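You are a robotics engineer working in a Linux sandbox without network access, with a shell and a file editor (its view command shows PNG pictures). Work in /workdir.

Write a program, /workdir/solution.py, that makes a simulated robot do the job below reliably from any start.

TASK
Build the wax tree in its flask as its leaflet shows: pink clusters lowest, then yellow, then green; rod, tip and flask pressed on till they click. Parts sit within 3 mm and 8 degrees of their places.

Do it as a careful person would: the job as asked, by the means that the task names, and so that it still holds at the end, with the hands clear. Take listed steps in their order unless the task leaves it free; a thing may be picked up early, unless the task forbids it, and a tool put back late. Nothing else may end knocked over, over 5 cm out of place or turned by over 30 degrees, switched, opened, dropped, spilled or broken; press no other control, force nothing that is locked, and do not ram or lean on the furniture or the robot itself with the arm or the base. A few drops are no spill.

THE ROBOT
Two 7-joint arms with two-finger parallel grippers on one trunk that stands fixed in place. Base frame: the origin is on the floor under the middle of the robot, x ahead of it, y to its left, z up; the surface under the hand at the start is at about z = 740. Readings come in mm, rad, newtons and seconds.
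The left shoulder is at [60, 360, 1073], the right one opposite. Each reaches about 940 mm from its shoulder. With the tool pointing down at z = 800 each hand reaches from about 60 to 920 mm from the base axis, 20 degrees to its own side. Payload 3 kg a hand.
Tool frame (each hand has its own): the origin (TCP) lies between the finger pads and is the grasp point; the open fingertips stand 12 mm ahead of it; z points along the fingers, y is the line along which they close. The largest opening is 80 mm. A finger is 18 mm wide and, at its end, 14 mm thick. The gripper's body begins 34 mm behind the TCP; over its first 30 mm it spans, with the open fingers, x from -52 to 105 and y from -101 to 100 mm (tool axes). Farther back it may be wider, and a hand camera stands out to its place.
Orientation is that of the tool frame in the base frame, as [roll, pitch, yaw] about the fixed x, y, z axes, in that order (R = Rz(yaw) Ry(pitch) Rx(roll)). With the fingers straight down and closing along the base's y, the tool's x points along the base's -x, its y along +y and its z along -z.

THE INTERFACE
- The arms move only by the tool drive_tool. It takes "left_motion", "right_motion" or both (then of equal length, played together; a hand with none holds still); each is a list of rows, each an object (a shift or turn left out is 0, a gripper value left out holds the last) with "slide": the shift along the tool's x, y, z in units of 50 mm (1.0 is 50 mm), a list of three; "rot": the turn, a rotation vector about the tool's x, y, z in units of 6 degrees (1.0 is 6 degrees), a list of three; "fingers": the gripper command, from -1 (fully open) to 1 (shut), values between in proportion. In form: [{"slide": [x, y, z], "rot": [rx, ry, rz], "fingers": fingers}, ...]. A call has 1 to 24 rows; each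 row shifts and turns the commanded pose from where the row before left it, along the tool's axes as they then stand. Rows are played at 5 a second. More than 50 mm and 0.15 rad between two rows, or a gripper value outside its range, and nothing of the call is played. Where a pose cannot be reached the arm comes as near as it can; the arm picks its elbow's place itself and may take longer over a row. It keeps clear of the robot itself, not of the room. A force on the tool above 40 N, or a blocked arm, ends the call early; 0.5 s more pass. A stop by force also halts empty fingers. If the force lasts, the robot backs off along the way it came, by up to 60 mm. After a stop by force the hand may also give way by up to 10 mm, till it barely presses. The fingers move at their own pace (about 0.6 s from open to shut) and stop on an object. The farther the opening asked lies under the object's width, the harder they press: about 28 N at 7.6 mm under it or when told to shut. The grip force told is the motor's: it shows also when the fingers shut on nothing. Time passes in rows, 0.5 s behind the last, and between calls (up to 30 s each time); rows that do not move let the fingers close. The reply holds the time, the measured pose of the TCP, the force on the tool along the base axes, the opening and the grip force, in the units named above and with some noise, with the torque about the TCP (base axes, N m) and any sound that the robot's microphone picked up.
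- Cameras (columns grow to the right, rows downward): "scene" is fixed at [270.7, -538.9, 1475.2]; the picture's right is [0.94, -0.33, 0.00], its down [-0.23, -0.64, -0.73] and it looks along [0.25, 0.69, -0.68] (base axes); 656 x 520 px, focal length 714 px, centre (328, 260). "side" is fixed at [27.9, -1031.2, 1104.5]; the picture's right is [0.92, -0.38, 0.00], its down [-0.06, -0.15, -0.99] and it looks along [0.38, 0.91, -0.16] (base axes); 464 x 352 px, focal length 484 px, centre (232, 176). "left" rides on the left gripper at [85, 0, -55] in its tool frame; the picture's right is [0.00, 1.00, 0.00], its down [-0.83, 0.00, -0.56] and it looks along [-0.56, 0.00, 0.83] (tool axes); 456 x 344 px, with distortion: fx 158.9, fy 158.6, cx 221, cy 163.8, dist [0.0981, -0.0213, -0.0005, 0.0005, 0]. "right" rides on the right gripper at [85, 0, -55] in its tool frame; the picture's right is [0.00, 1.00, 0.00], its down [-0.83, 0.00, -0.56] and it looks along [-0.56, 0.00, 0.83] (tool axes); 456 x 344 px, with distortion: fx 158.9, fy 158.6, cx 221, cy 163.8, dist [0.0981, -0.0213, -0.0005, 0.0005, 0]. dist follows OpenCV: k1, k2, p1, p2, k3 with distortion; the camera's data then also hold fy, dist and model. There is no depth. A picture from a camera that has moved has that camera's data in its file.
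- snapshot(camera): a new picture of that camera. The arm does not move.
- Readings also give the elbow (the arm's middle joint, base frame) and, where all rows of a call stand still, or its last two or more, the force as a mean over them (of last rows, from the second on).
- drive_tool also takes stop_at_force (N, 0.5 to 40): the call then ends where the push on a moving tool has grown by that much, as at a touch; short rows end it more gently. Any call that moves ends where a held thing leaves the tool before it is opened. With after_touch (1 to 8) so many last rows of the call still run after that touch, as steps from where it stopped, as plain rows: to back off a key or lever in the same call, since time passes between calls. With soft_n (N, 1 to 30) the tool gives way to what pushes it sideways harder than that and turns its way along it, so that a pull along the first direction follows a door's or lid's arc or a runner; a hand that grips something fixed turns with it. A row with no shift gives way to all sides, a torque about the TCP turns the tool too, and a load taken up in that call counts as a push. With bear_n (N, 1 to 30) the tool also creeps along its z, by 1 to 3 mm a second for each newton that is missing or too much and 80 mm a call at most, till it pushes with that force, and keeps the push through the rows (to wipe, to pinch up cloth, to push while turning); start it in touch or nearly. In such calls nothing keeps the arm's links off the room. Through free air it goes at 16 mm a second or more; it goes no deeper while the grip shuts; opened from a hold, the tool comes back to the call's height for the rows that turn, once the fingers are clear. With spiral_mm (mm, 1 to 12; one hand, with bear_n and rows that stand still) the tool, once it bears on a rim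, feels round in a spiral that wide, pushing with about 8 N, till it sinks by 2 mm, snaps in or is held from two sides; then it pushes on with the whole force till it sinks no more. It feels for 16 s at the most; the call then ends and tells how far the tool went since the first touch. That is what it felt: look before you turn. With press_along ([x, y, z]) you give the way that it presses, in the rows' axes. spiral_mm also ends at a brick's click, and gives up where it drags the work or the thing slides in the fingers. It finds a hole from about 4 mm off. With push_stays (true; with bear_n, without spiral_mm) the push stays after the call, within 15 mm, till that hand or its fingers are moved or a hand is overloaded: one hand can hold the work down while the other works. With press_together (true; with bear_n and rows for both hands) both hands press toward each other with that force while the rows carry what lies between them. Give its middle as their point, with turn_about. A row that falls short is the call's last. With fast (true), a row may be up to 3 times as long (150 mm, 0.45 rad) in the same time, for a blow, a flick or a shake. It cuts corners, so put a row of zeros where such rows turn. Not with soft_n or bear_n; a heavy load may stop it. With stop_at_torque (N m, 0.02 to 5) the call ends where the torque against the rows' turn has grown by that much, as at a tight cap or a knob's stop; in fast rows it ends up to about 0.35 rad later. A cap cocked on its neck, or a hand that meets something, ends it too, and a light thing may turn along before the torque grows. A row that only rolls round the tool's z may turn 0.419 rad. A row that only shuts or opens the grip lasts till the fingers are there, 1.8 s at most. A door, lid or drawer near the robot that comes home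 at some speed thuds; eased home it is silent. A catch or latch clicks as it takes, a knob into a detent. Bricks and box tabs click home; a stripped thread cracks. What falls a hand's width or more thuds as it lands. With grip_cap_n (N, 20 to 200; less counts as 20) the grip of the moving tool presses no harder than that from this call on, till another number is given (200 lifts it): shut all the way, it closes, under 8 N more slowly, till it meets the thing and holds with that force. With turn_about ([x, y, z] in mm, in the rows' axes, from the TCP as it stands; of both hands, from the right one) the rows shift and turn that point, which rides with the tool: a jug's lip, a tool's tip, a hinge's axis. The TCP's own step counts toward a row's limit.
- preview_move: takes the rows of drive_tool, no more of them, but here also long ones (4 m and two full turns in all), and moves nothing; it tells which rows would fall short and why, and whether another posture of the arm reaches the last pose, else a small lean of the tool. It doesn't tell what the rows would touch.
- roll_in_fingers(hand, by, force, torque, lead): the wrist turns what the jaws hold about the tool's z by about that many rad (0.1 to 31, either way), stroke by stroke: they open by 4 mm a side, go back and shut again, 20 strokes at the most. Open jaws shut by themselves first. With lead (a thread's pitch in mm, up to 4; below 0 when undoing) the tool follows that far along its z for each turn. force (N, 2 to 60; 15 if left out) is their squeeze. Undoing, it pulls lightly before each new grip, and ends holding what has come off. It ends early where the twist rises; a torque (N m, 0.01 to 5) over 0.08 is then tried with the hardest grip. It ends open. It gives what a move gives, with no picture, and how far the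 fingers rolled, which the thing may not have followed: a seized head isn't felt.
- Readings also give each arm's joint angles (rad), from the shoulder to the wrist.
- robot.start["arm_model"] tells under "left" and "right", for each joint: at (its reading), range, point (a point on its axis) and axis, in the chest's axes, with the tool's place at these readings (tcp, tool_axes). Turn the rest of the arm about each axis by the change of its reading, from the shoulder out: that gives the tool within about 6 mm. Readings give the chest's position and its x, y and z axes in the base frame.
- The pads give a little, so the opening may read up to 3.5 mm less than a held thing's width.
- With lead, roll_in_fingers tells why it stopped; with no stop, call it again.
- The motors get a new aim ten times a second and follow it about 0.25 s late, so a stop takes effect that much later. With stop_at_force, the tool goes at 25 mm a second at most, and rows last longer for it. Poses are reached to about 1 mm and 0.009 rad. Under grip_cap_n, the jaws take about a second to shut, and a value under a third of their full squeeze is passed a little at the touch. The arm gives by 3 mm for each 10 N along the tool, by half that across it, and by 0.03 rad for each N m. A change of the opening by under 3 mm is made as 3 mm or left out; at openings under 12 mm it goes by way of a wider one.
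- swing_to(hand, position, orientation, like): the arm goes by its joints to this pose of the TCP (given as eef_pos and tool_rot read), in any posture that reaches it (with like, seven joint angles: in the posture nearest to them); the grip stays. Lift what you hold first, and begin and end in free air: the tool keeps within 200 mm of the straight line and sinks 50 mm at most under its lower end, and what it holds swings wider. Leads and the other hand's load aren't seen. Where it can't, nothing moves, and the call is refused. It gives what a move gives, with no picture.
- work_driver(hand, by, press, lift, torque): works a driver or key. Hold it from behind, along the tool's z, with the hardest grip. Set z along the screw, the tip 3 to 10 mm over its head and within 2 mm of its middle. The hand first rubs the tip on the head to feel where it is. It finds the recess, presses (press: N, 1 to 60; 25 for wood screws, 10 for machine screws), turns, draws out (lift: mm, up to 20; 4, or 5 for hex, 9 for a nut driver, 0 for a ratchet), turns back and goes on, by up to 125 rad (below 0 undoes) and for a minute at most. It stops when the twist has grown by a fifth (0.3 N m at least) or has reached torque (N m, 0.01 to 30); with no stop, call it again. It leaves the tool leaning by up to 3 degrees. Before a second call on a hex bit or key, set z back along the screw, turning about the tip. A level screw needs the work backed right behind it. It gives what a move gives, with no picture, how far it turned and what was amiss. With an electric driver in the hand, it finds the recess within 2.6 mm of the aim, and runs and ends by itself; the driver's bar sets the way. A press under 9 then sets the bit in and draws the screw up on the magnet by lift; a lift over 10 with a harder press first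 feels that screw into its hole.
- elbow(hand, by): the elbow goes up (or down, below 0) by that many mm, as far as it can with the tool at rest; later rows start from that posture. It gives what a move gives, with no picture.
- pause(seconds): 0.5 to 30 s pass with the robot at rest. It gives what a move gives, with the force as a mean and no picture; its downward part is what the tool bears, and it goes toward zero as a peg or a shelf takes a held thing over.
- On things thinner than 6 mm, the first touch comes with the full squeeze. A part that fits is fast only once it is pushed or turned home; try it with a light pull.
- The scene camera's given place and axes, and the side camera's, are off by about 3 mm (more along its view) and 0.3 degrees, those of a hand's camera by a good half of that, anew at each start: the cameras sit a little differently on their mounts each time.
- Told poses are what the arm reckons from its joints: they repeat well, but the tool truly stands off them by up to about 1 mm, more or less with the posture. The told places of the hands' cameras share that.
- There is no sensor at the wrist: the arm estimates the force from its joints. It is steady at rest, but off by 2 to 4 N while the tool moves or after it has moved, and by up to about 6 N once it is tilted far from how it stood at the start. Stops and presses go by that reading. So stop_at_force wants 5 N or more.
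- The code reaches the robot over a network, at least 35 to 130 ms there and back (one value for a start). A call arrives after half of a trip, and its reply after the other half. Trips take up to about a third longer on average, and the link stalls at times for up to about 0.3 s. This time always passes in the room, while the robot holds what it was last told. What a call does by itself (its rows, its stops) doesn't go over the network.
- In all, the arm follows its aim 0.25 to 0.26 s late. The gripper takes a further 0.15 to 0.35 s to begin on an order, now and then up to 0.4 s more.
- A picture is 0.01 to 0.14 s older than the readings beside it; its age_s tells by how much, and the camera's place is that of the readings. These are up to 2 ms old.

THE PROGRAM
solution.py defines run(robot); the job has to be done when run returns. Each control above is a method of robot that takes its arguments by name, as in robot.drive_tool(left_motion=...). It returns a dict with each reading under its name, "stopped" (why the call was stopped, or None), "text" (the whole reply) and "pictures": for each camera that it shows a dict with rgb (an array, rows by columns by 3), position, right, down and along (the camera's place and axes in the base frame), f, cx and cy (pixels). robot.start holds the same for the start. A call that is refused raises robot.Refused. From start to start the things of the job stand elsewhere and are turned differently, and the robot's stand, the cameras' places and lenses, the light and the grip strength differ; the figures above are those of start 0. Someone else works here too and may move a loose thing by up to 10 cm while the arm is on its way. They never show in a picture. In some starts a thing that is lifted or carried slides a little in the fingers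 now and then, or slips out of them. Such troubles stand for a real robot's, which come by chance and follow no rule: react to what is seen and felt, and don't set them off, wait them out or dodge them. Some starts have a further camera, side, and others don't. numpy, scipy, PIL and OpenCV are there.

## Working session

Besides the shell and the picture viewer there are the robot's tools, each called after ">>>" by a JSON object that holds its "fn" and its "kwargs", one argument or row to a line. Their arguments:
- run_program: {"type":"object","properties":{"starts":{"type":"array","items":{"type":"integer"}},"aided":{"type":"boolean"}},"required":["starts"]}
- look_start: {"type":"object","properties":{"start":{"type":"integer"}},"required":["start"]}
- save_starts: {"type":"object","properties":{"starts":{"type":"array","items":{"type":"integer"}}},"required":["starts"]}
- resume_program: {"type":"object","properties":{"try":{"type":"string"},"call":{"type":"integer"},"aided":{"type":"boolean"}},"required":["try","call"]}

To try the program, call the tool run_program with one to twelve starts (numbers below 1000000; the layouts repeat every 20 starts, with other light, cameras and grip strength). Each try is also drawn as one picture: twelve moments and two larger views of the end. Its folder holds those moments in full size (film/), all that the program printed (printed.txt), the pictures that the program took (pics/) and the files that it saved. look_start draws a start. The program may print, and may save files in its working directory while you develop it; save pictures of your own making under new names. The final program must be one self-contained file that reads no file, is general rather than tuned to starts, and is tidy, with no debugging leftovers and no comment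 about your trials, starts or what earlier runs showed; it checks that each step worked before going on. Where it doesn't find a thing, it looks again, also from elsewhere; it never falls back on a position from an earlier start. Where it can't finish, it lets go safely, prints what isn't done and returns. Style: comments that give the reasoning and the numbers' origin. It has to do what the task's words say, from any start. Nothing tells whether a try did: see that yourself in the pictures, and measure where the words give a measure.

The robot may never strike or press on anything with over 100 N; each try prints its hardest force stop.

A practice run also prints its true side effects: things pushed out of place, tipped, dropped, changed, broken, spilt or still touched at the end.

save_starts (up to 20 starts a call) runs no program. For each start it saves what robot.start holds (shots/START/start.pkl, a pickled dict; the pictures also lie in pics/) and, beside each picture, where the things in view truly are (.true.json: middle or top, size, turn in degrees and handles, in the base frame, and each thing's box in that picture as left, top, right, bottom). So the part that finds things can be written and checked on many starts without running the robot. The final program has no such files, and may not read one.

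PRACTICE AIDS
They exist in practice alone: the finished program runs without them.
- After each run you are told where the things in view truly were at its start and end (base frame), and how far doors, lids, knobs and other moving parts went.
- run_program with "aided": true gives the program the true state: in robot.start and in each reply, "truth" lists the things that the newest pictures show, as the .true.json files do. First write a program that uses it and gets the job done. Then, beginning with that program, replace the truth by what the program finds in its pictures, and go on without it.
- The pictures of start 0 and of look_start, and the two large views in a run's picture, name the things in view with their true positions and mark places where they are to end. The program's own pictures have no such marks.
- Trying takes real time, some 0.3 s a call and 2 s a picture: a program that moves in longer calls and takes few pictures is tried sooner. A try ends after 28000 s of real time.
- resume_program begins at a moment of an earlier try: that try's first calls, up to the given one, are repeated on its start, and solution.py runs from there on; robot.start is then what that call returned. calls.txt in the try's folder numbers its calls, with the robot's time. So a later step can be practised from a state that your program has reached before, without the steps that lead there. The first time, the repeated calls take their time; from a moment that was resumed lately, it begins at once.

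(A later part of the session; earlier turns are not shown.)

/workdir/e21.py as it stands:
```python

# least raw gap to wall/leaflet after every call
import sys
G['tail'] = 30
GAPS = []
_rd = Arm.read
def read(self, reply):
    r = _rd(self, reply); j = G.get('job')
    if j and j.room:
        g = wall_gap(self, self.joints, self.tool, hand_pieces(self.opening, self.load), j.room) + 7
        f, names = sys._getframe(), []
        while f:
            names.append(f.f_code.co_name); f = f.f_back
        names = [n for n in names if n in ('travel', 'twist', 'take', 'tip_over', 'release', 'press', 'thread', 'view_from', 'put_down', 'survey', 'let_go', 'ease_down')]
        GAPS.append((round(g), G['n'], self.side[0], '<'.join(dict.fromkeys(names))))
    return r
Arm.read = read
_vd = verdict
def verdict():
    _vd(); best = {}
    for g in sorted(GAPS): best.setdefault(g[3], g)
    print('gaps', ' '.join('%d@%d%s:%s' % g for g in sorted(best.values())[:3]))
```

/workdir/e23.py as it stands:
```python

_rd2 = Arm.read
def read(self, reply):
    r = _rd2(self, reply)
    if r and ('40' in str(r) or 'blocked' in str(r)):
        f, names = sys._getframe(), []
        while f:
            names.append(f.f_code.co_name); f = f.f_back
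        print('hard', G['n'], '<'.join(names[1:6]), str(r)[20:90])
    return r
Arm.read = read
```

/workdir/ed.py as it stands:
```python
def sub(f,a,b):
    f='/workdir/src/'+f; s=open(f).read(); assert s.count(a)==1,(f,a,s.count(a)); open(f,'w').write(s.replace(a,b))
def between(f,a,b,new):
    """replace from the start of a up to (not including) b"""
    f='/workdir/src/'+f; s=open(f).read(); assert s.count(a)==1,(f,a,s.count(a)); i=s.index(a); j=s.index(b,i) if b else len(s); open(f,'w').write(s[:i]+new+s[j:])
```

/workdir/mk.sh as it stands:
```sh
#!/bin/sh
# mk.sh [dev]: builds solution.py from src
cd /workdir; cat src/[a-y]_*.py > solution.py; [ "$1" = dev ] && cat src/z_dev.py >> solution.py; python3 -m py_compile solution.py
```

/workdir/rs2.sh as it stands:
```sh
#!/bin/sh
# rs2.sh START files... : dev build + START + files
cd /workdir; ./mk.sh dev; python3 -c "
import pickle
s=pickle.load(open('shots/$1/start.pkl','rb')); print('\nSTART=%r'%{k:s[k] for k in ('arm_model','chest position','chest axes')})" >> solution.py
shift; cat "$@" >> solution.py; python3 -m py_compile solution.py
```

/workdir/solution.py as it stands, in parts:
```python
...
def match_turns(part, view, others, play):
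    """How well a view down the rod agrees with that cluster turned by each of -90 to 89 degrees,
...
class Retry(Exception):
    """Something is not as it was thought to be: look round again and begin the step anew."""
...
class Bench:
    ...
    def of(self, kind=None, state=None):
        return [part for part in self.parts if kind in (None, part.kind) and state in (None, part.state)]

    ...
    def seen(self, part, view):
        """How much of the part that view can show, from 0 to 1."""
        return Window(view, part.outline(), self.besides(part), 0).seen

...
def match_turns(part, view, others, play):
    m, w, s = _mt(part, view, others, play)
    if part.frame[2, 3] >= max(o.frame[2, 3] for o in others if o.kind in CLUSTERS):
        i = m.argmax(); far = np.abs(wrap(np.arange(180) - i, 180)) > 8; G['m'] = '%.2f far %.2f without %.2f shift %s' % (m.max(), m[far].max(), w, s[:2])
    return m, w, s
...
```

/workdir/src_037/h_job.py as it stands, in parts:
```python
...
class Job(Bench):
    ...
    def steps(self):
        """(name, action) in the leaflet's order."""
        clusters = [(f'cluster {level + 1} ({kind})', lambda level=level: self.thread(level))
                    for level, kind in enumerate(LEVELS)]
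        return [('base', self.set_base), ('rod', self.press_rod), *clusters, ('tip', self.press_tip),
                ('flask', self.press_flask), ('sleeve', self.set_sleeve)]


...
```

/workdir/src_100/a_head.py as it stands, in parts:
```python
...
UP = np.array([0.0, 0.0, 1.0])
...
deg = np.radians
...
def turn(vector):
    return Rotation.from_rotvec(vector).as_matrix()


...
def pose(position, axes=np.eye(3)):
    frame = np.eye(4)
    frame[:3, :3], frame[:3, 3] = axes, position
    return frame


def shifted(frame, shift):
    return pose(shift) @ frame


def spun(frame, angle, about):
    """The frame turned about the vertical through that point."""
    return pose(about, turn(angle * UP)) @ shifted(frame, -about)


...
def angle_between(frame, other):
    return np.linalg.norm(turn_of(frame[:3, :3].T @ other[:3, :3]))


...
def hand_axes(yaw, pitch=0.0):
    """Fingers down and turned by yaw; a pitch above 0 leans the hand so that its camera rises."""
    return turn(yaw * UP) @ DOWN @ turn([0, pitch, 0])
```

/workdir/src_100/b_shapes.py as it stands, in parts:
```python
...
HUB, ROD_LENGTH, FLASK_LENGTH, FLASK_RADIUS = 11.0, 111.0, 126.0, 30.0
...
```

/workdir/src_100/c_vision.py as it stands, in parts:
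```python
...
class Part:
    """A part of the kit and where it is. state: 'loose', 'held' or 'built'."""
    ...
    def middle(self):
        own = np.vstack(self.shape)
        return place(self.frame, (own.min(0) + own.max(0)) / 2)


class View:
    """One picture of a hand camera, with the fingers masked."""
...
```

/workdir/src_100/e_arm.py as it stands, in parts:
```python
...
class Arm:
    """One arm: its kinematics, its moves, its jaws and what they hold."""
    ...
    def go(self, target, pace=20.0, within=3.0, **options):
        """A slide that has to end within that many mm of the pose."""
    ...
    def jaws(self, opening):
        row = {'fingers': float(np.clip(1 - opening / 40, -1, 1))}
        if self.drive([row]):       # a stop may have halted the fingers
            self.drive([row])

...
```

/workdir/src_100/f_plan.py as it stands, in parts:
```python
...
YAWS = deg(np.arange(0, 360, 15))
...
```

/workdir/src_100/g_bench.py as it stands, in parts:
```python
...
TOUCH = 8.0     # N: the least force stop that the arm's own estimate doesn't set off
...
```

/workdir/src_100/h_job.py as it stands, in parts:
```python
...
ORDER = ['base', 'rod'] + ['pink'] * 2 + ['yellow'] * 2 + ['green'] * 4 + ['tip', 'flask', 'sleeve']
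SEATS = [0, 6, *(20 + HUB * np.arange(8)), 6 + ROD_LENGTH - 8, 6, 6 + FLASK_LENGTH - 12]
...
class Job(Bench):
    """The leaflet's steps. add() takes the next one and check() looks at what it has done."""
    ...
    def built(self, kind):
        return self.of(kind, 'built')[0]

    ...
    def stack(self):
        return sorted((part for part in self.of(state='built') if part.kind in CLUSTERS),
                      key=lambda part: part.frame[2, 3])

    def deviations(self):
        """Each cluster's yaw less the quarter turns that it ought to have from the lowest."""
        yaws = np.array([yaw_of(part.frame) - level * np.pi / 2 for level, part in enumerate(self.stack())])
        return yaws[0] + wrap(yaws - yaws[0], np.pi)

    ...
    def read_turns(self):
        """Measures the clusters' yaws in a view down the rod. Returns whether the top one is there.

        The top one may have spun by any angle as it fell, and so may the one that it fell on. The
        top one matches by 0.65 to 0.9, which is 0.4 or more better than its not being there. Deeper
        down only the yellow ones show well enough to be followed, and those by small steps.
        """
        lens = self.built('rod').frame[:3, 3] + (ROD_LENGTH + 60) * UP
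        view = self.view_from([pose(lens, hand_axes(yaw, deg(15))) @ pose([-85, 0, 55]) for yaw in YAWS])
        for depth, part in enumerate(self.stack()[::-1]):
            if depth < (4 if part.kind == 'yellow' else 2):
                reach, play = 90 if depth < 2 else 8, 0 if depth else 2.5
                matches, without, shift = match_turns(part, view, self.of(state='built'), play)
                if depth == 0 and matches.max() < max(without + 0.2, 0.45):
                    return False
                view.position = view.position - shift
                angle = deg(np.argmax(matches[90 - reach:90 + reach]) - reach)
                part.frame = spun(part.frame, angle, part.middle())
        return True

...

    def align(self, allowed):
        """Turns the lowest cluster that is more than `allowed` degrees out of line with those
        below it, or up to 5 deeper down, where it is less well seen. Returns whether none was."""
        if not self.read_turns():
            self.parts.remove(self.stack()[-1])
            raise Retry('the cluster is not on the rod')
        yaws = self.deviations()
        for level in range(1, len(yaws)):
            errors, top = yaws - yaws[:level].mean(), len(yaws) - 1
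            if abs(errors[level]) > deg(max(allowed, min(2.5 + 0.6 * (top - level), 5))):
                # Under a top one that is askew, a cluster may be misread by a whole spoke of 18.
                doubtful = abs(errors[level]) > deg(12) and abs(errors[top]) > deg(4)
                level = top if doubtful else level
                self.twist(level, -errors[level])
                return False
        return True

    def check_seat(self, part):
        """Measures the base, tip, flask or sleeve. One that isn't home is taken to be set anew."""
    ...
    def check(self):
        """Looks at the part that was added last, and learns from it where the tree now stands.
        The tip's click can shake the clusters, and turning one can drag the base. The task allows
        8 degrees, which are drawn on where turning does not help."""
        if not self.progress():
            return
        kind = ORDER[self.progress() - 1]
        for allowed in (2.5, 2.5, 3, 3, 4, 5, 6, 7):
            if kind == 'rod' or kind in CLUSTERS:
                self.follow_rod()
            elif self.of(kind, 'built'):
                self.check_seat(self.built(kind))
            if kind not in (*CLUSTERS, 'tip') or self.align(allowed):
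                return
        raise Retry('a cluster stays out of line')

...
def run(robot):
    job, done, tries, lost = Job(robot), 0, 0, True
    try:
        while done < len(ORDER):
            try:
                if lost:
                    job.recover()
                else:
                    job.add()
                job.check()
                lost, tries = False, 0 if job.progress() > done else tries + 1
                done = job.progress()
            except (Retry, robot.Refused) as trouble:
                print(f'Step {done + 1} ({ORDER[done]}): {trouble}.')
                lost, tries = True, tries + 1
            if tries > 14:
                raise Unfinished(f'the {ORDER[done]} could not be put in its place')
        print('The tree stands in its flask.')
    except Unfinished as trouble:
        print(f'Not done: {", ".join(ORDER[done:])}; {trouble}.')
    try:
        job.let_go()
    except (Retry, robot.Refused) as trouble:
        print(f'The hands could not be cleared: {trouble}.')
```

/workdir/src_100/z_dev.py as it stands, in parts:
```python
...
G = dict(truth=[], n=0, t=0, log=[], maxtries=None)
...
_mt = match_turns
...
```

```bash
cd /workdir
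awk -F'[][ ]' '$2>=34 && $2<=50' runs/101_start422/log.txt | grep -v meas | cut -c1-200; cat > e30.py <<'EOF'

G['tail'] = 4
def _run(robot):
    arm = Arm(robot, 'left'); arm.jaws(80); arm.go(shifted(arm.tool, 90 * UP))
    lens = np.array([491.7, 181, 746 + ROD_LENGTH + 60])
    tool = min((pose(lens, hand_axes(yaw, deg(15))) @ pose([-85, 0, 55]) for yaw in YAWS), key=lambda t: angle_between(t, arm.tool))
    arm.go(shifted(tool, 100 * UP)); arm.go(tool, stop_at_force=TOUCH)
    view = View(robot.snapshot(camera='left')['pictures']['left'], arm.tool, arm.opening, arm.mount)
    parts = [Part(k, pose([491.7, 181, 740 + s], turn(deg(31 + 90 * i) * UP))) for i, (k, s) in enumerate(zip(ORDER[:11], SEATS))]
    for p in parts[9:7:-1]:
        m, w, s = _mt(p, view, parts, 2.5 if p is parts[9] else 0); view.position = view.position - s
        print(m.argmax() - 90, '%.2f %.2f' % (m.max(), w), s); p.frame = spun(p.frame, deg(m.argmax() - 90), p.middle())
def verdict(): pass
class J: room = None
G['job'] = J
EOF
./rs2.sh 425 e30.py
```

```text
[35 52s]    slide 0 20.0 [-0.1, -0.1, -0.2] [-0.1, -0.1, -0.2] 0.1
[37 60s]    slide 1 20.0 [-0.1, -0.1, -152.4] [-0.0, -0.7, 0.8] 0.1
[39 61s]    slide 1 20.0 [-0.1, -0.7, -5.2] [-0.1, 0.5, 0.0] 0.4
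[40 62s]    slide 1 20.0 [-0.1, 0.5, -15.8] [-0.3, -0.2, -0.3] 0.1
[41 64s]   holds 68.9 14.2 True
[42 66s]    slide 0 8 [0.0, 0.0, 25.0] [0.5, 0.1, 1.2] 0.0
[43 68s]    slide 0 30 [0.0, 0.0, 153.0] [-0.6, -0.2, -0.7] 0.0
[45 77s]    slide 0 20.0 [0.4, 0.1, 0.3] [-0.7, 0.3, -0.7] 0.3
[46 77s]   INHAND base [1.  0.3 1. ] tilt 0 68.7 14.0
[47 84s]    slide 1 20.0 [-0.7, 0.3, -147.5] [0.5, -1.0, 0.0] 0.4
[48 88s] STOP drive_tool row 18 (left hand): passed its limit at 40 N (the readings are from after the stop) [431.1, -9.9, 757.7] [-1.7, -1.4, -1.2] 
hard 48 drive<slide<slide<put_down<set_base eft hand): the force on the tool passed its limit at 40 N (the reading
[48 88s]    slide 1 2 [0.5, -1.0, -34.0] [-0.9, 0.1, -4.2] 0.3
[48 88s] RELEASE base loose tcp [431.1  -9.9 757.7] grip 68.7 13.6
[50 90s]    slide 0 10 [0.0, 0.0, 30.0] [-0.6, 0.1, -0.1] 0.0
```

>>> {"fn": "resume_program", "kwargs": {
  "try": "101_start425",
  "call": 864,
  "aided": true
}}

```text
start 425: the program ran to its end; ended at 1338 s after 6 calls; force stops 0; side effects: none; picture: runs/117_start425/film.png
truly, at the start (base frame, mm): sprue base middle [491.0, 181.0, 748.0], turned 155.0 degrees; bead cluster middle [451.0, 296.0, 746.0], turned -87.0 degrees; bead cluster middle [502.0, 516.0, 746.0], turned -168.0 degrees; disc cluster middle [642.0, 327.0, 746.0], turned -126.0 degrees; disc cluster middle [578.0, 24.0, 746.0], turned 143.0 degrees; earring cluster middle [593.0, 258.0, 746.0], turned 18.0 degrees; earring cluster middle [666.0, 175.0, 746.0], turned 47.0 degrees; earring cluster middle [394.0, 157.0, 746.0], turned -30.0 degrees; earring cluster middle [556.0, 325.0, 746.0], turned -177.0 degrees; flask sleeve middle [344.0, 307.0, 757.0], turned 153.0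 degrees; sprue rod middle [605.0, 120.0, 805.0], turned -90.0 degrees; wax tip middle [574.0, 175.0, 747.0], turned -119.0 degrees; casting flask middle [415.0, -13.0, 770.0], turned 76.0 degrees; hatch panel middle [590.0, -163.0, 786.0], turned 180.0 degrees; barrel panel middle [590.0, -205.0, 786.0], turned 0.0 degrees; barrel panel middle [590.0, -243.0, 786.0], turned 0.0 degrees
truly, at the end (base frame, mm): sprue base middle [492.0, 181.0, 748.0], turned 155.0 degrees; bead cluster middle [491.0, 181.0, 766.0], turned -149.0 degrees; bead cluster middle [491.0, 181.0, 776.0], turned 122.0 degrees; disc cluster middle [491.0, 181.0, 787.0], turned -148.0 degrees; disc cluster middle [492.0, 181.0, 798.0], turned -59.0 degrees; earring cluster middle [491.0, 181.0, 832.0], turned 30.0 degrees; earring cluster middle [492.0, 181.0, 843.0], turned 132.0 degrees; earring cluster middle [492.0, 181.0, 821.0], turned 121.0 degrees; earring cluster middle [491.0, 181.0, 810.0], turned 31.0 degrees; flask sleeve middle [344.0, 307.0, 757.0], turned 153.0 degrees; wax tip middle [492.0, 181.0, 857.0], turned -117.0 degrees; casting flask middle [492.0, 181.0, 809.0], turned -120.0 degrees; wax tree leaflet middle [853.0, 159.0, 873.0], turned -91.0 degrees; bearing bush middle [358.0, -325.0, 748.0], turned -90.0 degrees; contact ring middle [415.0, -354.0, 746.0], turned -90.0 degrees; drive gear middle [460.0, -580.0, 751.0], turned -78.0 degrees
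11 0.66 0.05 [2.  0.5 0. ]
-78 0.75 0.75 [0. 0. 0.]
[6 1338s] cpu 0
```

```bash
cd /workdir && cat > p_tmp.py <<'EOF'
from ed import *
sub('h_job.py','''        down only the yellow ones show well enough to be followed, and those by small steps.
        """''','''        down only the yellow ones show well enough to be followed, and those by small steps.
        In the flask's shade, only the top one shows.
        """
        tree = [part for part in self.of(state='built') if part.kind != 'flask']''')
sub('h_job.py',"            if depth < (4 if part.kind == 'yellow' else 2):","            if depth < (1 if self.of('flask', 'built') else 4 if part.kind == 'yellow' else 2):")
sub('h_job.py',"match_turns(part, view, self.of(state='built'), play)","match_turns(part, view, tree, play)")
between('h_job.py','    def align(self','                # Under a top one','''    def align(self, allowed):
        """Turns the lowest cluster that is more than `allowed` degrees out of line with those
        below it, or up to 5 deeper down, where it is less well seen. Returns whether none was.
        The eighth is set more exactly: nothing weighs on it, so the clicks may jolt it round."""
        if not self.read_turns():
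            self.parts.remove(self.stack()[-1])
            raise Retry('the cluster is not on the rod')
        yaws = self.deviations()
        top = len(yaws) - 1
        for level in range(1, len(yaws)):
            errors, limit = yaws - yaws[:level].mean(), max(allowed, min(2.5 + 0.6 * (top - level), 5))
            if level == 7:
                errors, limit = yaws - yaws[level - 1], allowed - 1
            if abs(errors[level]) > deg(limit):
''')
sub('h_job.py','''                self.check_seat(self.built(kind))
            if kind not in''','''                self.check_seat(self.built(kind))
            if kind == 'flask' and self.of(kind, 'built'):
                self.read_turns()
            if kind not in''')
sub('h_job.py','''        print('The tree stands in its flask.')
''','''        askew = abs(np.degrees(np.diff(job.deviations())[-1]))
        print('The tree stands in its flask.' if askew <= 8 else
              f'Not done: the top cluster is {askew:.0f} degrees askew, out of reach in the flask.')
''')
EOF
python3 p_tmp.py && ./mk.sh && awk 'length>112' solution.py | head; sed -n '/def read_turns/,/def twist/p' src/h_job.py | head -24; cat > e31.py <<'EOF'

_rt2 = Job.read_turns
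def read_turns(self):
    r = _rt2(self)
    if self.of('flask', 'built'): print('in flask', r, np.degrees(np.diff(self.deviations())[-1]).round(1), G.get('m'))
    return r
Job.read_turns = read_turns
_tw3 = Job.twist
def twist(self, level, angle):
    if level == 7: print('twist 7', np.degrees(angle).round(1), 'tip' * len(self.of('tip', 'built')))
    _tw3(self, level, angle)
Job.twist = twist
EOF
./mk.sh dev && cat e21.py e23.py e31.py >> solution.py && python3 -m py_compile solution.py
```

```text
    def read_turns(self):
        """Measures the clusters' yaws in a view down the rod. Returns whether the top one is there.

        The top one may have spun by any angle as it fell, and so may the one that it fell on. The
        top one matches by 0.65 to 0.9, which is 0.4 or more better than its not being there. Deeper
        down only the yellow ones show well enough to be followed, and those by small steps.
        In the flask's shade, only the top one shows.
        """
        tree = [part for part in self.of(state='built') if part.kind != 'flask']
        lens = self.built('rod').frame[:3, 3] + (ROD_LENGTH + 60) * UP
        view = self.view_from([pose(lens, hand_axes(yaw, deg(15))) @ pose([-85, 0, 55]) for yaw in YAWS])
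        for depth, part in enumerate(self.stack()[::-1]):
            if depth < (1 if self.of('flask', 'built') else 4 if part.kind == 'yellow' else 2):
                reach, play = 90 if depth < 2 else 8, 0 if depth else 2.5
                matches, without, shift = match_turns(part, view, tree, play)
                if depth == 0 and matches.max() < max(without + 0.2, 0.45):
                    return False
                view.position = view.position - shift
                angle = deg(np.argmax(matches[90 - reach:90 + reach]) - reach)
                part.frame = spun(part.frame, angle, part.middle())
        return True

    def twist(self, level, wanted):
```

>>> {"fn": "run_program", "kwargs": {
  "starts": [424,425,429,431,432,434,435,436,439],
  "aided": true
}}

```text
start 424: the program ran to its end; ended at 1325 s after 893 calls; force stops 1, the hardest at 41 N; side effects: none; picture: runs/118_start424/film.png
truly, at the start (base frame, mm): sprue base middle [722.0, 251.0, 748.0], turned -166.0 degrees; bead cluster middle [566.0, 416.0, 746.0], turned 173.0 degrees; bead cluster middle [646.0, 162.0, 746.0], turned -151.0 degrees; disc cluster middle [598.0, 86.0, 746.0], turned -42.0 degrees; disc cluster middle [385.0, 266.0, 746.0], turned -99.0 degrees; earring cluster middle [648.0, 346.0, 746.0], turned 40.0 degrees; earring cluster middle [562.0, 232.0, 746.0], turned 144.0 degrees; earring cluster middle [522.0, -2.0, 746.0], turned -1.0 degrees; earring cluster middle [413.0, 116.0, 746.0], turned -90.0 degrees; flask sleeve middle [439.0, -84.0, 757.0], turned -154.0 degrees; sprue rod middle [655.0, 20.0, 805.0], turned -90.0 degrees; wax tip middle [517.0, 163.0, 747.0], turned -144.0 degrees; casting flask middle [643.0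, -125.0, 770.0], turned 148.0 degrees; hatch panel middle [640.0, -263.0, 786.0], turned 180.0 degrees; barrel panel middle [640.0, -305.0, 786.0], turned 0.0 degrees; barrel panel middle [640.0, -343.0, 786.0], turned 0.0 degrees
truly, at the end (base frame, mm): sprue base middle [489.0, 332.0, 748.0], turned -163.0 degrees; bead cluster middle [489.0, 332.0, 776.0], turned -86.0 degrees; disc cluster middle [489.0, 332.0, 787.0], turned 4.0 degrees; disc cluster middle [489.0, 332.0, 798.0], turned 93.0 degrees; earring cluster middle [489.0, 332.0, 810.0], turned 3.0 degrees; earring cluster middle [489.0, 332.0, 832.0], turned -179.0 degrees; earring cluster middle [489.0, 332.0, 843.0], turned -90.0 degrees; earring cluster middle [489.0, 332.0, 821.0], turned 92.0 degrees; flask sleeve middle [490.0, 332.0, 877.0], turned -156.0 degrees; sprue rod middle [489.0, 332.0, 802.0], turned -87.0 degrees; wax tip middle [489.0, 332.0, 857.0], turned -144.0 degrees; casting flask middle [489.0, 332.0, 809.0], turned 75.0 degrees; bearing bush middle [408.0, -425.0, 748.0], turned -90.0 degrees; contact ring middle [465.0, -454.0, 746.0], turned -90.0 degrees; shaft spacer middle [475.0, -398.0, 751.0], turned -90.0 degrees
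slid green 2 at 347
twist 7 3.7 
spiral at 698 [492.2, 331.0, 856.4] 
Step 12 (flask): the flask has shifted in the fingers.
in flask True 0.0 0.61 far 0.46 without 0.13 shift [0.5 0.5]
ends 861 [0. 0. 1.] 0.957 0.889
The tree stands in its flask.
yaws [0, 0, 0, -1, -1, -2, -3, -4] tilts [0, 0, 0, 0, 0, 0, 0, 0]
rod z746 t0 d0 tip z849 t0 d0 flask z746 t0 d0 sleeve z860 t0 d1
gaps 13@664l:tip_over<press 13@666l:release<tip_over<press 22@101l:travel<take<thread
[893 1325s] cpu 26

start 425: the program ran to its end; ended at 1342 s after 859 calls; force stops 0; side effects: none; picture: runs/118_start425/film.png
truly, at the start (base frame, mm): sprue base middle [491.0, 181.0, 748.0], turned 155.0 degrees; bead cluster middle [451.0, 296.0, 746.0], turned -87.0 degrees; bead cluster middle [502.0, 516.0, 746.0], turned -168.0 degrees; disc cluster middle [642.0, 327.0, 746.0], turned -126.0 degrees; disc cluster middle [578.0, 24.0, 746.0], turned 143.0 degrees; earring cluster middle [593.0, 258.0, 746.0], turned 18.0 degrees; earring cluster middle [666.0, 175.0, 746.0], turned 47.0 degrees; earring cluster middle [394.0, 157.0, 746.0], turned -30.0 degrees; earring cluster middle [556.0, 325.0, 746.0], turned -177.0 degrees; flask sleeve middle [344.0, 307.0, 757.0], turned 153.0 degrees; sprue rod middle [605.0, 120.0, 805.0], turned -90.0 degrees; wax tip middle [574.0, 175.0, 747.0], turned -119.0 degrees; casting flask middle [415.0, -13.0, 770.0], turned 76.0 degrees; hatch panel middle [590.0, -163.0, 786.0], turned 180.0 degrees; barrel panel middle [590.0, -205.0, 786.0], turned 0.0 degrees; barrel panel middle [590.0, -243.0, 786.0], turned 0.0 degrees
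truly, at the end (base frame, mm): sprue base middle [492.0, 179.0, 748.0], turned 156.0 degrees; bead cluster middle [492.0, 178.0, 766.0], turned -149.0 degrees; bead cluster middle [491.0, 179.0, 776.0], turned 120.0 degrees; disc cluster middle [492.0, 179.0, 787.0], turned -150.0 degrees; disc cluster middle [492.0, 179.0, 798.0], turned -62.0 degrees; earring cluster middle [492.0, 178.0, 832.0], turned 28.0 degrees; earring cluster middle [492.0, 179.0, 843.0], turned 118.0 degrees; earring cluster middle [492.0, 179.0, 821.0], turned 117.0 degrees; earring cluster middle [492.0, 179.0, 810.0], turned 28.0 degrees; flask sleeve middle [492.0, 178.0, 877.0], turned 151.0 degrees; sprue rod middle [492.0, 179.0, 802.0], turned -89.0 degrees; wax tip middle [492.0, 179.0, 857.0], turned -119.0 degrees; casting flask middle [492.0, 179.0, 809.0], turned 166.0 degrees; wax tree leaflet middle [853.0, 159.0, 873.0], turned -91.0 degrees; hatch panel middle [590.0, -163.0, 786.0], turned 180.0 degrees; end plate middle [458.0, -180.0, 753.0], turned -90.0 degrees
twist 7 -1.7 
spiral at 763 [493.5, 179.2, 856.2] 
in flask True 1.0 0.69 far 0.59 without -0.05 shift [0.5 1. ]
ends 824 [0. 0. 1.] 0.961 0.889
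The tree stands in its flask.
yaws [0, -1, -1, -3, -3, -4, -3, -3] tilts [0, 0, 0, 0, 0, 0, 0, 0]
rod z746 t0 d0 tip z850 t0 d0 flask z746 t180 d0 sleeve z860 t0 d1
gaps 22@141l:thread 22@710l:travel<take<press 23@715l:take<press
[859 1342s] cpu 20

start 429: the program ran to its end; ended at 1386 s after 926 calls; force stops 0; side effects: none; picture: runs/118_start429/film.png
truly, at the start (base frame, mm): sprue base middle [481.0, 395.0, 748.0], turned -138.0 degrees; bead cluster middle [637.0, 85.0, 746.0], turned -88.0 degrees; bead cluster middle [640.0, 232.0, 746.0], turned -92.0 degrees; disc cluster middle [324.0, 89.0, 746.0], turned -75.0 degrees; disc cluster middle [317.0, -31.0, 746.0], turned -43.0 degrees; earring cluster middle [618.0, 304.0, 746.0], turned -165.0 degrees; earring cluster middle [433.0, 225.0, 746.0], turned 42.0 degrees; earring cluster middle [455.0, -23.0, 746.0], turned -27.0 degrees; earring cluster middle [394.0, 100.0, 746.0], turned -47.0 degrees; flask sleeve middle [548.0, 153.0, 757.0], turned -24.0 degrees; sprue rod middle [555.0, 20.0, 805.0], turned -90.0 degrees; wax tip middle [656.0, 13.0, 747.0], turned -133.0 degrees; casting flask middle [623.0, -91.0, 770.0], turned 52.0 degrees; wax tree leaflet middle [800.0, 147.0, 873.0], turned -89.0 degrees; hatch panel middle [540.0, -263.0, 786.0], turned 180.0 degrees; barrel panel middle [540.0, -305.0, 786.0], turned 0.0 degrees
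truly, at the end (base frame, mm): sprue base middle [492.0, 330.0, 748.0], turned -138.0 degrees; bead cluster middle [492.0, 330.0, 776.0], turned 0.0 degrees; bead cluster middle [492.0, 330.0, 766.0], turned -90.0 degrees; disc cluster middle [492.0, 330.0, 787.0], turned 90.0 degrees; disc cluster middle [492.0, 329.0, 798.0], turned 1.0 degrees; earring cluster middle [492.0, 330.0, 843.0], turned -178.0 degrees; earring cluster middle [492.0, 330.0, 832.0], turned 91.0 degrees; earring cluster middle [492.0, 329.0, 810.0], turned 91.0 degrees; earring cluster middle [492.0, 329.0, 821.0], turned 0.0 degrees; flask sleeve middle [492.0, 330.0, 877.0], turned -25.0 degrees; sprue rod middle [492.0, 330.0, 802.0], turned -90.0 degrees; wax tip middle [492.0, 330.0, 857.0], turned 125.0 degrees; casting flask middle [492.0, 330.0, 809.0], turned 30.0 degrees; wax tree leaflet middle [800.0, 147.0, 873.0], turned -89.0 degrees; bearing bush middle [308.0, -425.0, 748.0], turned -90.0 degrees; contact ring middle [365.0, -454.0, 746.0], turned -90.0 degrees
twist 7 5.0 
Step 11 (tip): stopped in row 7 (left hand): the held thing left the tool; the commanded pose is now the measured one.
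spiral at 858 [493.2, 328.5, 856.6]  it sank and bears again, or is held from
in flask True 0.0 0.64 far 0.54 without -0.02 shift [0.5 0.5]
ends 891 [0. 0. 1.] 0.958 0.890
The tree stands in its flask.
yaws [0, 0, 0, 1, 1, 0, 1, 2] tilts [0, 0, 0, 0, 0, 0, 0, 0]
rod z746 t0 d0 tip z849 t0 d0 flask z746 t180 d0 sleeve z860 t0 d0
gaps 13@548l:take<thread 20@39l:take 20@472l:travel<twist
[926 1386s] cpu 25

start 431: the program ran to its end; ended at 1400 s after 890 calls; force stops 0; side effects: none; picture: runs/118_start431/film.png
truly, at the start (base frame, mm): sprue base middle [531.0, 119.0, 748.0], turned -96.0 degrees; bead cluster middle [384.0, 354.0, 746.0], turned 180.0 degrees; bead cluster middle [329.0, 227.0, 746.0], turned -106.0 degrees; disc cluster middle [448.0, 121.0, 746.0], turned 143.0 degrees; disc cluster middle [653.0, 9.0, 746.0], turned -169.0 degrees; earring cluster middle [480.0, -1.0, 746.0], turned 68.0 degrees; earring cluster middle [342.0, 149.0, 746.0], turned -75.0 degrees; earring cluster middle [306.0, 317.0, 746.0], turned 144.0 degrees; earring cluster middle [418.0, 247.0, 746.0], turned 52.0 degrees; flask sleeve middle [636.0, -136.0, 757.0], turned -105.0 degrees; sprue rod middle [555.0, 20.0, 805.0], turned -90.0 degrees; wax tip middle [554.0, 205.0, 747.0], turned -162.0 degrees; casting flask middle [638.0, 179.0, 770.0], turned 65.0 degrees; hatch panel middle [540.0, -263.0, 786.0], turned 180.0 degrees; barrel panel middle [540.0, -305.0, 786.0], turned 0.0 degrees; barrel panel middle [540.0, -343.0, 786.0], turned 0.0 degrees
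truly, at the end (base frame, mm): sprue base middle [331.0, -90.0, 748.0], turned -111.0 degrees; bead cluster middle [331.0, -89.0, 776.0], turned 47.0 degrees; bead cluster middle [331.0, -89.0, 766.0], turned 137.0 degrees; disc cluster middle [331.0, -89.0, 787.0], turned -43.0 degrees; disc cluster middle [331.0, -89.0, 798.0], turned 47.0 degrees; earring cluster middle [331.0, -89.0, 810.0], turned -43.0 degrees; earring cluster middle [331.0, -89.0, 832.0], turned 135.0 degrees; earring cluster middle [331.0, -89.0, 843.0], turned -136.0 degrees; earring cluster middle [331.0, -89.0, 821.0], turned -134.0 degrees; flask sleeve middle [331.0, -89.0, 877.0], turned -107.0 degrees; sprue rod middle [331.0, -90.0, 802.0], turned -90.0 degrees; wax tip middle [331.0, -90.0, 857.0], turned -161.0 degrees; casting flask middle [331.0, -90.0, 809.0], turned -165.0 degrees; end plate middle [408.0, -280.0, 753.0], turned -90.0 degrees; hatch panel middle [540.0, -263.0, 786.0], turned 180.0 degrees; barrel panel middle [540.0, -305.0, 786.0], turned 0.0 degrees
in flask True -1.0 0.76 far 0.61 without 0.01 shift [0.  0.5]
ends 858 [0. 0. 1.] 0.948 0.880
The tree stands in its flask.
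yaws [0, 0, 0, 0, 0, -1, -2, -3] tilts [0, 0, 0, 0, 0, 0, 0, 0]
rod z746 t0 d0 tip z849 t0 d0 flask z746 t0 d0 sleeve z860 t0 d1
gaps 10@357l:take<thread 18@755l:take<press 22@381l:thread
[890 1400s] cpu 21

start 432: the program ran to its end; ended at 1240 s after 800 calls; force stops 0; side effects: none; picture: runs/118_start432/film.png
truly, at the start (base frame, mm): sprue base middle [624.0, 96.0, 748.0], turned -173.0 degrees; bead cluster middle [472.0, 226.0, 746.0], turned 40.0 degrees; bead cluster middle [511.0, 121.0, 746.0], turned 0.0 degrees; disc cluster middle [533.0, 24.0, 746.0], turned 90.0 degrees; disc cluster middle [507.0, 304.0, 746.0], turned -93.0 degrees; earring cluster middle [558.0, 250.0, 746.0], turned -106.0 degrees; earring cluster middle [623.0, 260.0, 746.0], turned -60.0 degrees; earring cluster middle [423.0, 309.0, 746.0], turned -91.0 degrees; earring cluster middle [427.0, 113.0, 746.0], turned -32.0 degrees; flask sleeve middle [441.0, -78.0, 757.0], turned -95.0 degrees; sprue rod middle [655.0, 20.0, 805.0], turned -90.0 degrees; wax tip middle [552.0, -72.0, 747.0], turned 170.0 degrees; casting flask middle [722.0, -69.0, 770.0], turned -126.0 degrees; hatch panel middle [640.0, -263.0, 786.0], turned 180.0 degrees; barrel panel middle [640.0, -305.0, 786.0], turned 0.0 degrees; barrel panel middle [640.0, -343.0, 786.0], turned 0.0 degrees
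truly, at the end (base frame, mm): sprue base middle [570.0, 170.0, 748.0], turned -173.0 degrees; bead cluster middle [570.0, 170.0, 766.0], turned 46.0 degrees; bead cluster middle [570.0, 171.0, 776.0], turned -44.0 degrees; disc cluster middle [570.0, 171.0, 798.0], turned 137.0 degrees; disc cluster middle [570.0, 171.0, 787.0], turned 47.0 degrees; earring cluster middle [570.0, 170.0, 843.0], turned -44.0 degrees; earring cluster middle [571.0, 170.0, 810.0], turned 44.0 degrees; earring cluster middle [570.0, 170.0, 821.0], turned 135.0 degrees; earring cluster middle [570.0, 170.0, 832.0], turned 45.0 degrees; flask sleeve middle [571.0, 170.0, 877.0], turned -96.0 degrees; sprue rod middle [570.0, 170.0, 802.0], turned -90.0 degrees; wax tip middle [570.0, 170.0, 857.0], turned 170.0 degrees; casting flask middle [570.0, 170.0, 809.0], turned -134.0 degrees; wax tree leaflet middle [834.0, 231.0, 873.0], turned -92.0 degrees; bearing bush middle [408.0, -425.0, 748.0], turned -90.0 degrees; contact ring middle [465.0, -454.0, 746.0], turned -90.0 degrees
Step 12 (flask): the flask is not where it should be.
in flask True 1.0 0.73 far 0.61 without 0.03 shift [0.5 0.5]
ends 763 [0. 0. 1.] 0.963 0.892
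The tree stands in its flask.
yaws [0, 0, 1, 1, -2, -1, -1, 0] tilts [0, 0, 0, 0, 0, 0, 0, 0]
rod z746 t0 d0 tip z849 t0 d0 flask z746 t0 d0 sleeve z860 t0 d1
gaps 13@607l:press 20@682l:travel<take<press 20@688l:take<press
[800 1240s] cpu 27

start 434: the program ran to its end; ended at 981 s after 668 calls; force stops 0; side effects: none; picture: runs/118_start434/film.png
truly, at the start (base frame, mm): sprue base middle [538.0, 123.0, 748.0], turned -154.0 degrees; bead cluster middle [605.0, -144.0, 746.0], turned 19.0 degrees; bead cluster middle [650.0, 357.0, 746.0], turned 83.0 degrees; disc cluster middle [486.0, 285.0, 746.0], turned 177.0 degrees; disc cluster middle [562.0, 326.0, 746.0], turned 109.0 degrees; earring cluster middle [436.0, 173.0, 746.0], turned 12.0 degrees; earring cluster middle [710.0, 260.0, 746.0], turned 63.0 degrees; earring cluster middle [641.0, 239.0, 746.0], turned -7.0 degrees; earring cluster middle [432.0, -32.0, 746.0], turned 78.0 degrees; flask sleeve middle [427.0, 54.0, 757.0], turned 33.0 degrees; sprue rod middle [655.0, 20.0, 805.0], turned -90.0 degrees; wax tip middle [536.0, 255.0, 747.0], turned 150.0 degrees; casting flask middle [739.0, 110.0, 770.0], turned -99.0 degrees; hatch panel middle [640.0, -263.0, 786.0], turned 180.0 degrees; barrel panel middle [640.0, -305.0, 786.0], turned 0.0 degrees; end plate middle [508.0, -280.0, 753.0], turned -90.0 degrees
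truly, at the end (base frame, mm): sprue base middle [540.0, 123.0, 748.0], turned -154.0 degrees; bead cluster middle [540.0, 123.0, 776.0], turned 88.0 degrees; bead cluster middle [540.0, 123.0, 766.0], turned 178.0 degrees; disc cluster middle [540.0, 123.0, 798.0], turned 87.0 degrees; disc cluster middle [540.0, 123.0, 787.0], turned 177.0 degrees; earring cluster middle [540.0, 123.0, 832.0], turned -4.0 degrees; earring cluster middle [540.0, 123.0, 810.0], turned 176.0 degrees; earring cluster middle [540.0, 123.0, 821.0], turned -93.0 degrees; earring cluster middle [540.0, 123.0, 843.0], turned -94.0 degrees; flask sleeve middle [541.0, 123.0, 877.0], turned 32.0 degrees; sprue rod middle [540.0, 123.0, 802.0], turned -91.0 degrees; wax tip middle [540.0, 123.0, 857.0], turned 150.0 degrees; casting flask middle [540.0, 123.0, 809.0], turned -164.0 degrees; wax tree leaflet middle [898.0, 174.0, 873.0], turned -91.0 degrees; bearing bush middle [408.0, -425.0, 748.0], turned -90.0 degrees; contact ring middle [465.0, -454.0, 746.0], turned -90.0 degrees
Step 12 (flask): the flask is not where it should be.
spiral at 600 [539.9, 123.0, 856.5]  it sank and bears again, or is held from
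in flask True -3.0 0.66 far 0.50 without -0.01 shift [0.  0.5]
ends 633 [0. 0. 1.] 0.962 0.889
The tree stands in its flask.
yaws [0, 0, -1, -1, -2, -1, -2, -2] tilts [0, 0, 0, 0, 0, 0, 0, 0]
rod z746 t0 d0 tip z849 t0 d0 flask z746 t180 d0 sleeve z860 t0 d1
gaps 17@261l:take<thread 17@528l:take<press 22@548l:travel<take<press
[668 981s] cpu 24

start 435: the program ran to its end; ended at 977 s after 668 calls; force stops 0; side effects: none; picture: runs/118_start435/film.png
truly, at the start (base frame, mm): sprue base middle [403.0, 74.0, 748.0], turned -92.0 degrees; bead cluster middle [542.0, 192.0, 746.0], turned -41.0 degrees; bead cluster middle [522.0, 299.0, 746.0], turned 118.0 degrees; disc cluster middle [380.0, 217.0, 746.0], turned 177.0 degrees; disc cluster middle [543.0, -85.0, 746.0], turned 21.0 degrees; earring cluster middle [605.0, 313.0, 746.0], turned 47.0 degrees; earring cluster middle [559.0, 45.0, 746.0], turned -133.0 degrees; earring cluster middle [590.0, 405.0, 746.0], turned 21.0 degrees; earring cluster middle [727.0, 43.0, 746.0], turned -19.0 degrees; flask sleeve middle [621.0, -110.0, 757.0], turned 90.0 degrees; sprue rod middle [655.0, 20.0, 805.0], turned -90.0 degrees; wax tip middle [473.0, 389.0, 747.0], turned 179.0 degrees; casting flask middle [719.0, 249.0, 770.0], turned 143.0 degrees; hatch panel middle [640.0, -263.0, 786.0], turned 180.0 degrees; end plate middle [508.0, -280.0, 753.0], turned -90.0 degrees; barrel panel middle [640.0, -305.0, 786.0], turned 0.0 degrees
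truly, at the end (base frame, mm): sprue base middle [403.0, 74.0, 748.0], turned -92.0 degrees; bead cluster middle [403.0, 74.0, 776.0], turned 93.0 degrees; bead cluster middle [403.0, 74.0, 766.0], turned -180.0 degrees; disc cluster middle [403.0, 74.0, 787.0], turned 3.0 degrees; disc cluster middle [403.0, 74.0, 798.0], turned -87.0 degrees; earring cluster middle [403.0, 74.0, 843.0], turned 93.0 degrees; earring cluster middle [403.0, 74.0, 821.0], turned 91.0 degrees; earring cluster middle [403.0, 74.0, 810.0], turned -178.0 degrees; earring cluster middle [403.0, 74.0, 832.0], turned 2.0 degrees; flask sleeve middle [403.0, 75.0, 877.0], turned 89.0 degrees; sprue rod middle [403.0, 74.0, 802.0], turned -90.0 degrees; wax tip middle [403.0, 74.0, 857.0], turned 179.0 degrees; casting flask middle [403.0, 74.0, 809.0], turned -150.0 degrees; bearing bush middle [408.0, -425.0, 748.0], turned -90.0 degrees; contact ring middle [465.0, -454.0, 746.0], turned -90.0 degrees; end plate middle [508.0, -280.0, 753.0], turned -90.0 degrees
in flask True 2.1 0.70 far 0.52 without 0.03 shift [ 0.5 -0.5]
ends 632 [0. 0. 1.] 0.961 0.894
The tree stands in its flask.
yaws [0, 3, 3, 3, 2, 1, 2, 3] tilts [0, 0, 0, 0, 0, 0, 0, 0]
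rod z746 t0 d0 tip z849 t0 d0 flask z746 t180 d0 sleeve z860 t0 d1
gaps 21@184l:thread 23@257l:travel<take<thread 24@261l:take<thread
[668 977s] cpu 17

start 436: the program ran to its end; ended at 1135 s after 720 calls; force stops 0; side effects: none; picture: runs/118_start436/film.png
truly, at the start (base frame, mm): sprue base middle [390.0, 143.0, 748.0], turned -13.0 degrees; bead cluster middle [754.0, 185.0, 746.0], turned 39.0 degrees; bead cluster middle [693.0, 352.0, 746.0], turned -30.0 degrees; disc cluster middle [525.0, 318.0, 746.0], turned 42.0 degrees; disc cluster middle [577.0, 111.0, 746.0], turned 162.0 degrees; earring cluster middle [490.0, 164.0, 746.0], turned -90.0 degrees; earring cluster middle [581.0, 222.0, 746.0], turned -73.0 degrees; earring cluster middle [500.0, 15.0, 746.0], turned -160.0 degrees; earring cluster middle [591.0, 39.0, 746.0], turned -9.0 degrees; flask sleeve middle [590.0, -47.0, 757.0], turned 167.0 degrees; sprue rod middle [655.0, 20.0, 805.0], turned -90.0 degrees; wax tip middle [655.0, -68.0, 747.0], turned 95.0 degrees; casting flask middle [740.0, -134.0, 770.0], turned 65.0 degrees; hatch panel middle [640.0, -263.0, 786.0], turned 180.0 degrees; barrel panel middle [640.0, -305.0, 786.0], turned 0.0 degrees; end plate middle [508.0, -280.0, 753.0], turned -90.0 degrees
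truly, at the end (base frame, mm): sprue base middle [391.0, 145.0, 748.0], turned -10.0 degrees; bead cluster middle [392.0, 145.0, 776.0], turned 91.0 degrees; bead cluster middle [392.0, 146.0, 766.0], turned 1.0 degrees; disc cluster middle [392.0, 145.0, 787.0], turned 1.0 degrees; disc cluster middle [392.0, 145.0, 798.0], turned -88.0 degrees; earring cluster middle [392.0, 145.0, 821.0], turned 91.0 degrees; earring cluster middle [392.0, 145.0, 810.0], turned 1.0 degrees; earring cluster middle [392.0, 145.0, 832.0], turned -180.0 degrees; earring cluster middle [392.0, 145.0, 843.0], turned 91.0 degrees; flask sleeve middle [392.0, 145.0, 877.0], turned 167.0 degrees; sprue rod middle [391.0, 145.0, 802.0], turned -88.0 degrees; wax tip middle [391.0, 145.0, 857.0], turned 97.0 degrees; casting flask middle [391.0, 145.0, 809.0], turned -132.0 degrees; bearing bush middle [408.0, -425.0, 748.0], turned -90.0 degrees; contact ring middle [465.0, -454.0, 746.0], turned -90.0 degrees; shaft spacer middle [475.0, -398.0, 751.0], turned -90.0 degrees
spiral at 650 [393.0, 143.7, 856.2] 
in flask True 0.9 0.70 far 0.57 without 0.09 shift [1. 0.]
ends 685 [0. 0. 1.] 0.918 0.846
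The tree stands in its flask.
yaws [0, 0, 0, 1, 0, 0, -1, 0] tilts [0, 0, 0, 0, 0, 0, 0, 0]
rod z746 t0 d0 tip z849 t0 d0 flask z746 t180 d0 sleeve z860 t0 d1
gaps 25@606l:take<press 35@133l:take<thread 36@641l:travel<press
[720 1135s] cpu 21

start 439: the program ran to its end; ended at 1204 s after 775 calls; force stops 0; side effects: none; picture: runs/118_start439/film.png
truly, at the start (base frame, mm): sprue base middle [643.0, 397.0, 748.0], turned 40.0 degrees; bead cluster middle [655.0, -14.0, 746.0], turned -7.0 degrees; bead cluster middle [764.0, 363.0, 746.0], turned 84.0 degrees; disc cluster middle [529.0, 375.0, 746.0], turned 83.0 degrees; disc cluster middle [774.0, 120.0, 746.0], turned -144.0 degrees; earring cluster middle [572.0, 198.0, 746.0], turned 36.0 degrees; earring cluster middle [552.0, 106.0, 746.0], turned -119.0 degrees; earring cluster middle [497.0, 208.0, 746.0], turned -173.0 degrees; earring cluster middle [651.0, 206.0, 746.0], turned -160.0 degrees; flask sleeve middle [616.0, -112.0, 757.0], turned 78.0 degrees; sprue rod middle [755.0, 20.0, 805.0], turned -90.0 degrees; wax tip middle [640.0, 95.0, 747.0], turned 78.0 degrees; casting flask middle [782.0, -112.0, 770.0], turned -19.0 degrees; end plate middle [608.0, -280.0, 753.0], turned -90.0 degrees
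truly, at the end (base frame, mm): sprue base middle [651.0, 330.0, 748.0], turned 40.0 degrees; bead cluster middle [652.0, 330.0, 776.0], turned 90.0 degrees; bead cluster middle [651.0, 330.0, 766.0], turned 0.0 degrees; disc cluster middle [651.0, 330.0, 798.0], turned 92.0 degrees; disc cluster middle [651.0, 330.0, 787.0], turned -179.0 degrees; earring cluster middle [651.0, 330.0, 810.0], turned -1.0 degrees; earring cluster middle [651.0, 330.0, 832.0], turned 180.0 degrees; earring cluster middle [652.0, 330.0, 821.0], turned -90.0 degrees; earring cluster middle [652.0, 330.0, 843.0], turned 90.0 degrees; flask sleeve middle [652.0, 330.0, 877.0], turned 77.0 degrees; sprue rod middle [651.0, 330.0, 802.0], turned 173.0 degrees; wax tip middle [651.0, 330.0, 857.0], turned 78.0 degrees; casting flask middle [651.0, 330.0, 809.0], turned 53.0 degrees; wax tree leaflet middle [998.0, 123.0, 873.0], turned -94.0 degrees; bearing bush middle [508.0, -425.0, 748.0], turned -90.0 degrees
Step 2 (rod): stopped in row 6 (left hand): the held thing left the tool; the commanded pose is now the measured one.
Step 9 (green): the green is not where it should be.
in flask True 0.1 0.55 far 0.46 without 0.03 shift [0.5 0. ]
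ends 743 [0. 0. 1.] 0.955 0.888
The tree stands in its flask.
yaws [0, 0, 1, 2, -1, 0, 0, 0] tilts [0, 0, 0, 0, 0, 0, 0, 0]
rod z746 t0 d0 tip z849 t0 d0 flask z746 t180 d0 sleeve z860 t0 d1
gaps 22@31l:travel<take 23@35l:take 23@42l:
[775 1204s] cpu 34
```

```bash
cd /workdir && ./mk.sh && cp solution.py solution_119.py && rm -rf src_119 && cp -r src src_119 && wc -l solution.py && awk 'length>112' solution.py | wc -l; grep -n "truth\|open(\|pickle\|start [0-9]\|run 0" solution.py; python3 -m pyflakes solution.py 2>&1 | head -3; sed -n '/^    def align/,/^    def check_seat/p' solution.py
```

```text
1784 solution.py
0
python3.13: No module named pyflakes
    def align(self, allowed):
        """Turns the lowest cluster that is more than `allowed` degrees out of line with those
        below it, or up to 5 deeper down, where it is less well seen. Returns whether none was.
        The eighth is set more exactly: nothing weighs on it, so the clicks may jolt it round."""
        if not self.read_turns():
            self.parts.remove(self.stack()[-1])
            raise Retry('the cluster is not on the rod')
        yaws = self.deviations()
        top = len(yaws) - 1
        for level in range(1, len(yaws)):
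            errors, limit = yaws - yaws[:level].mean(), max(allowed, min(2.5 + 0.6 * (top - level), 5))
            if level == 7:
                errors, limit = yaws - yaws[level - 1], allowed - 1
            if abs(errors[level]) > deg(limit):
                # Under a top one that is askew, a cluster may be misread by a whole spoke of 18.
                doubtful = abs(errors[level]) > deg(12) and abs(errors[top]) > deg(4)
                level = top if doubtful else level
                self.twist(level, -errors[level])
                return False
        return True

    def check_seat(self, part):
```

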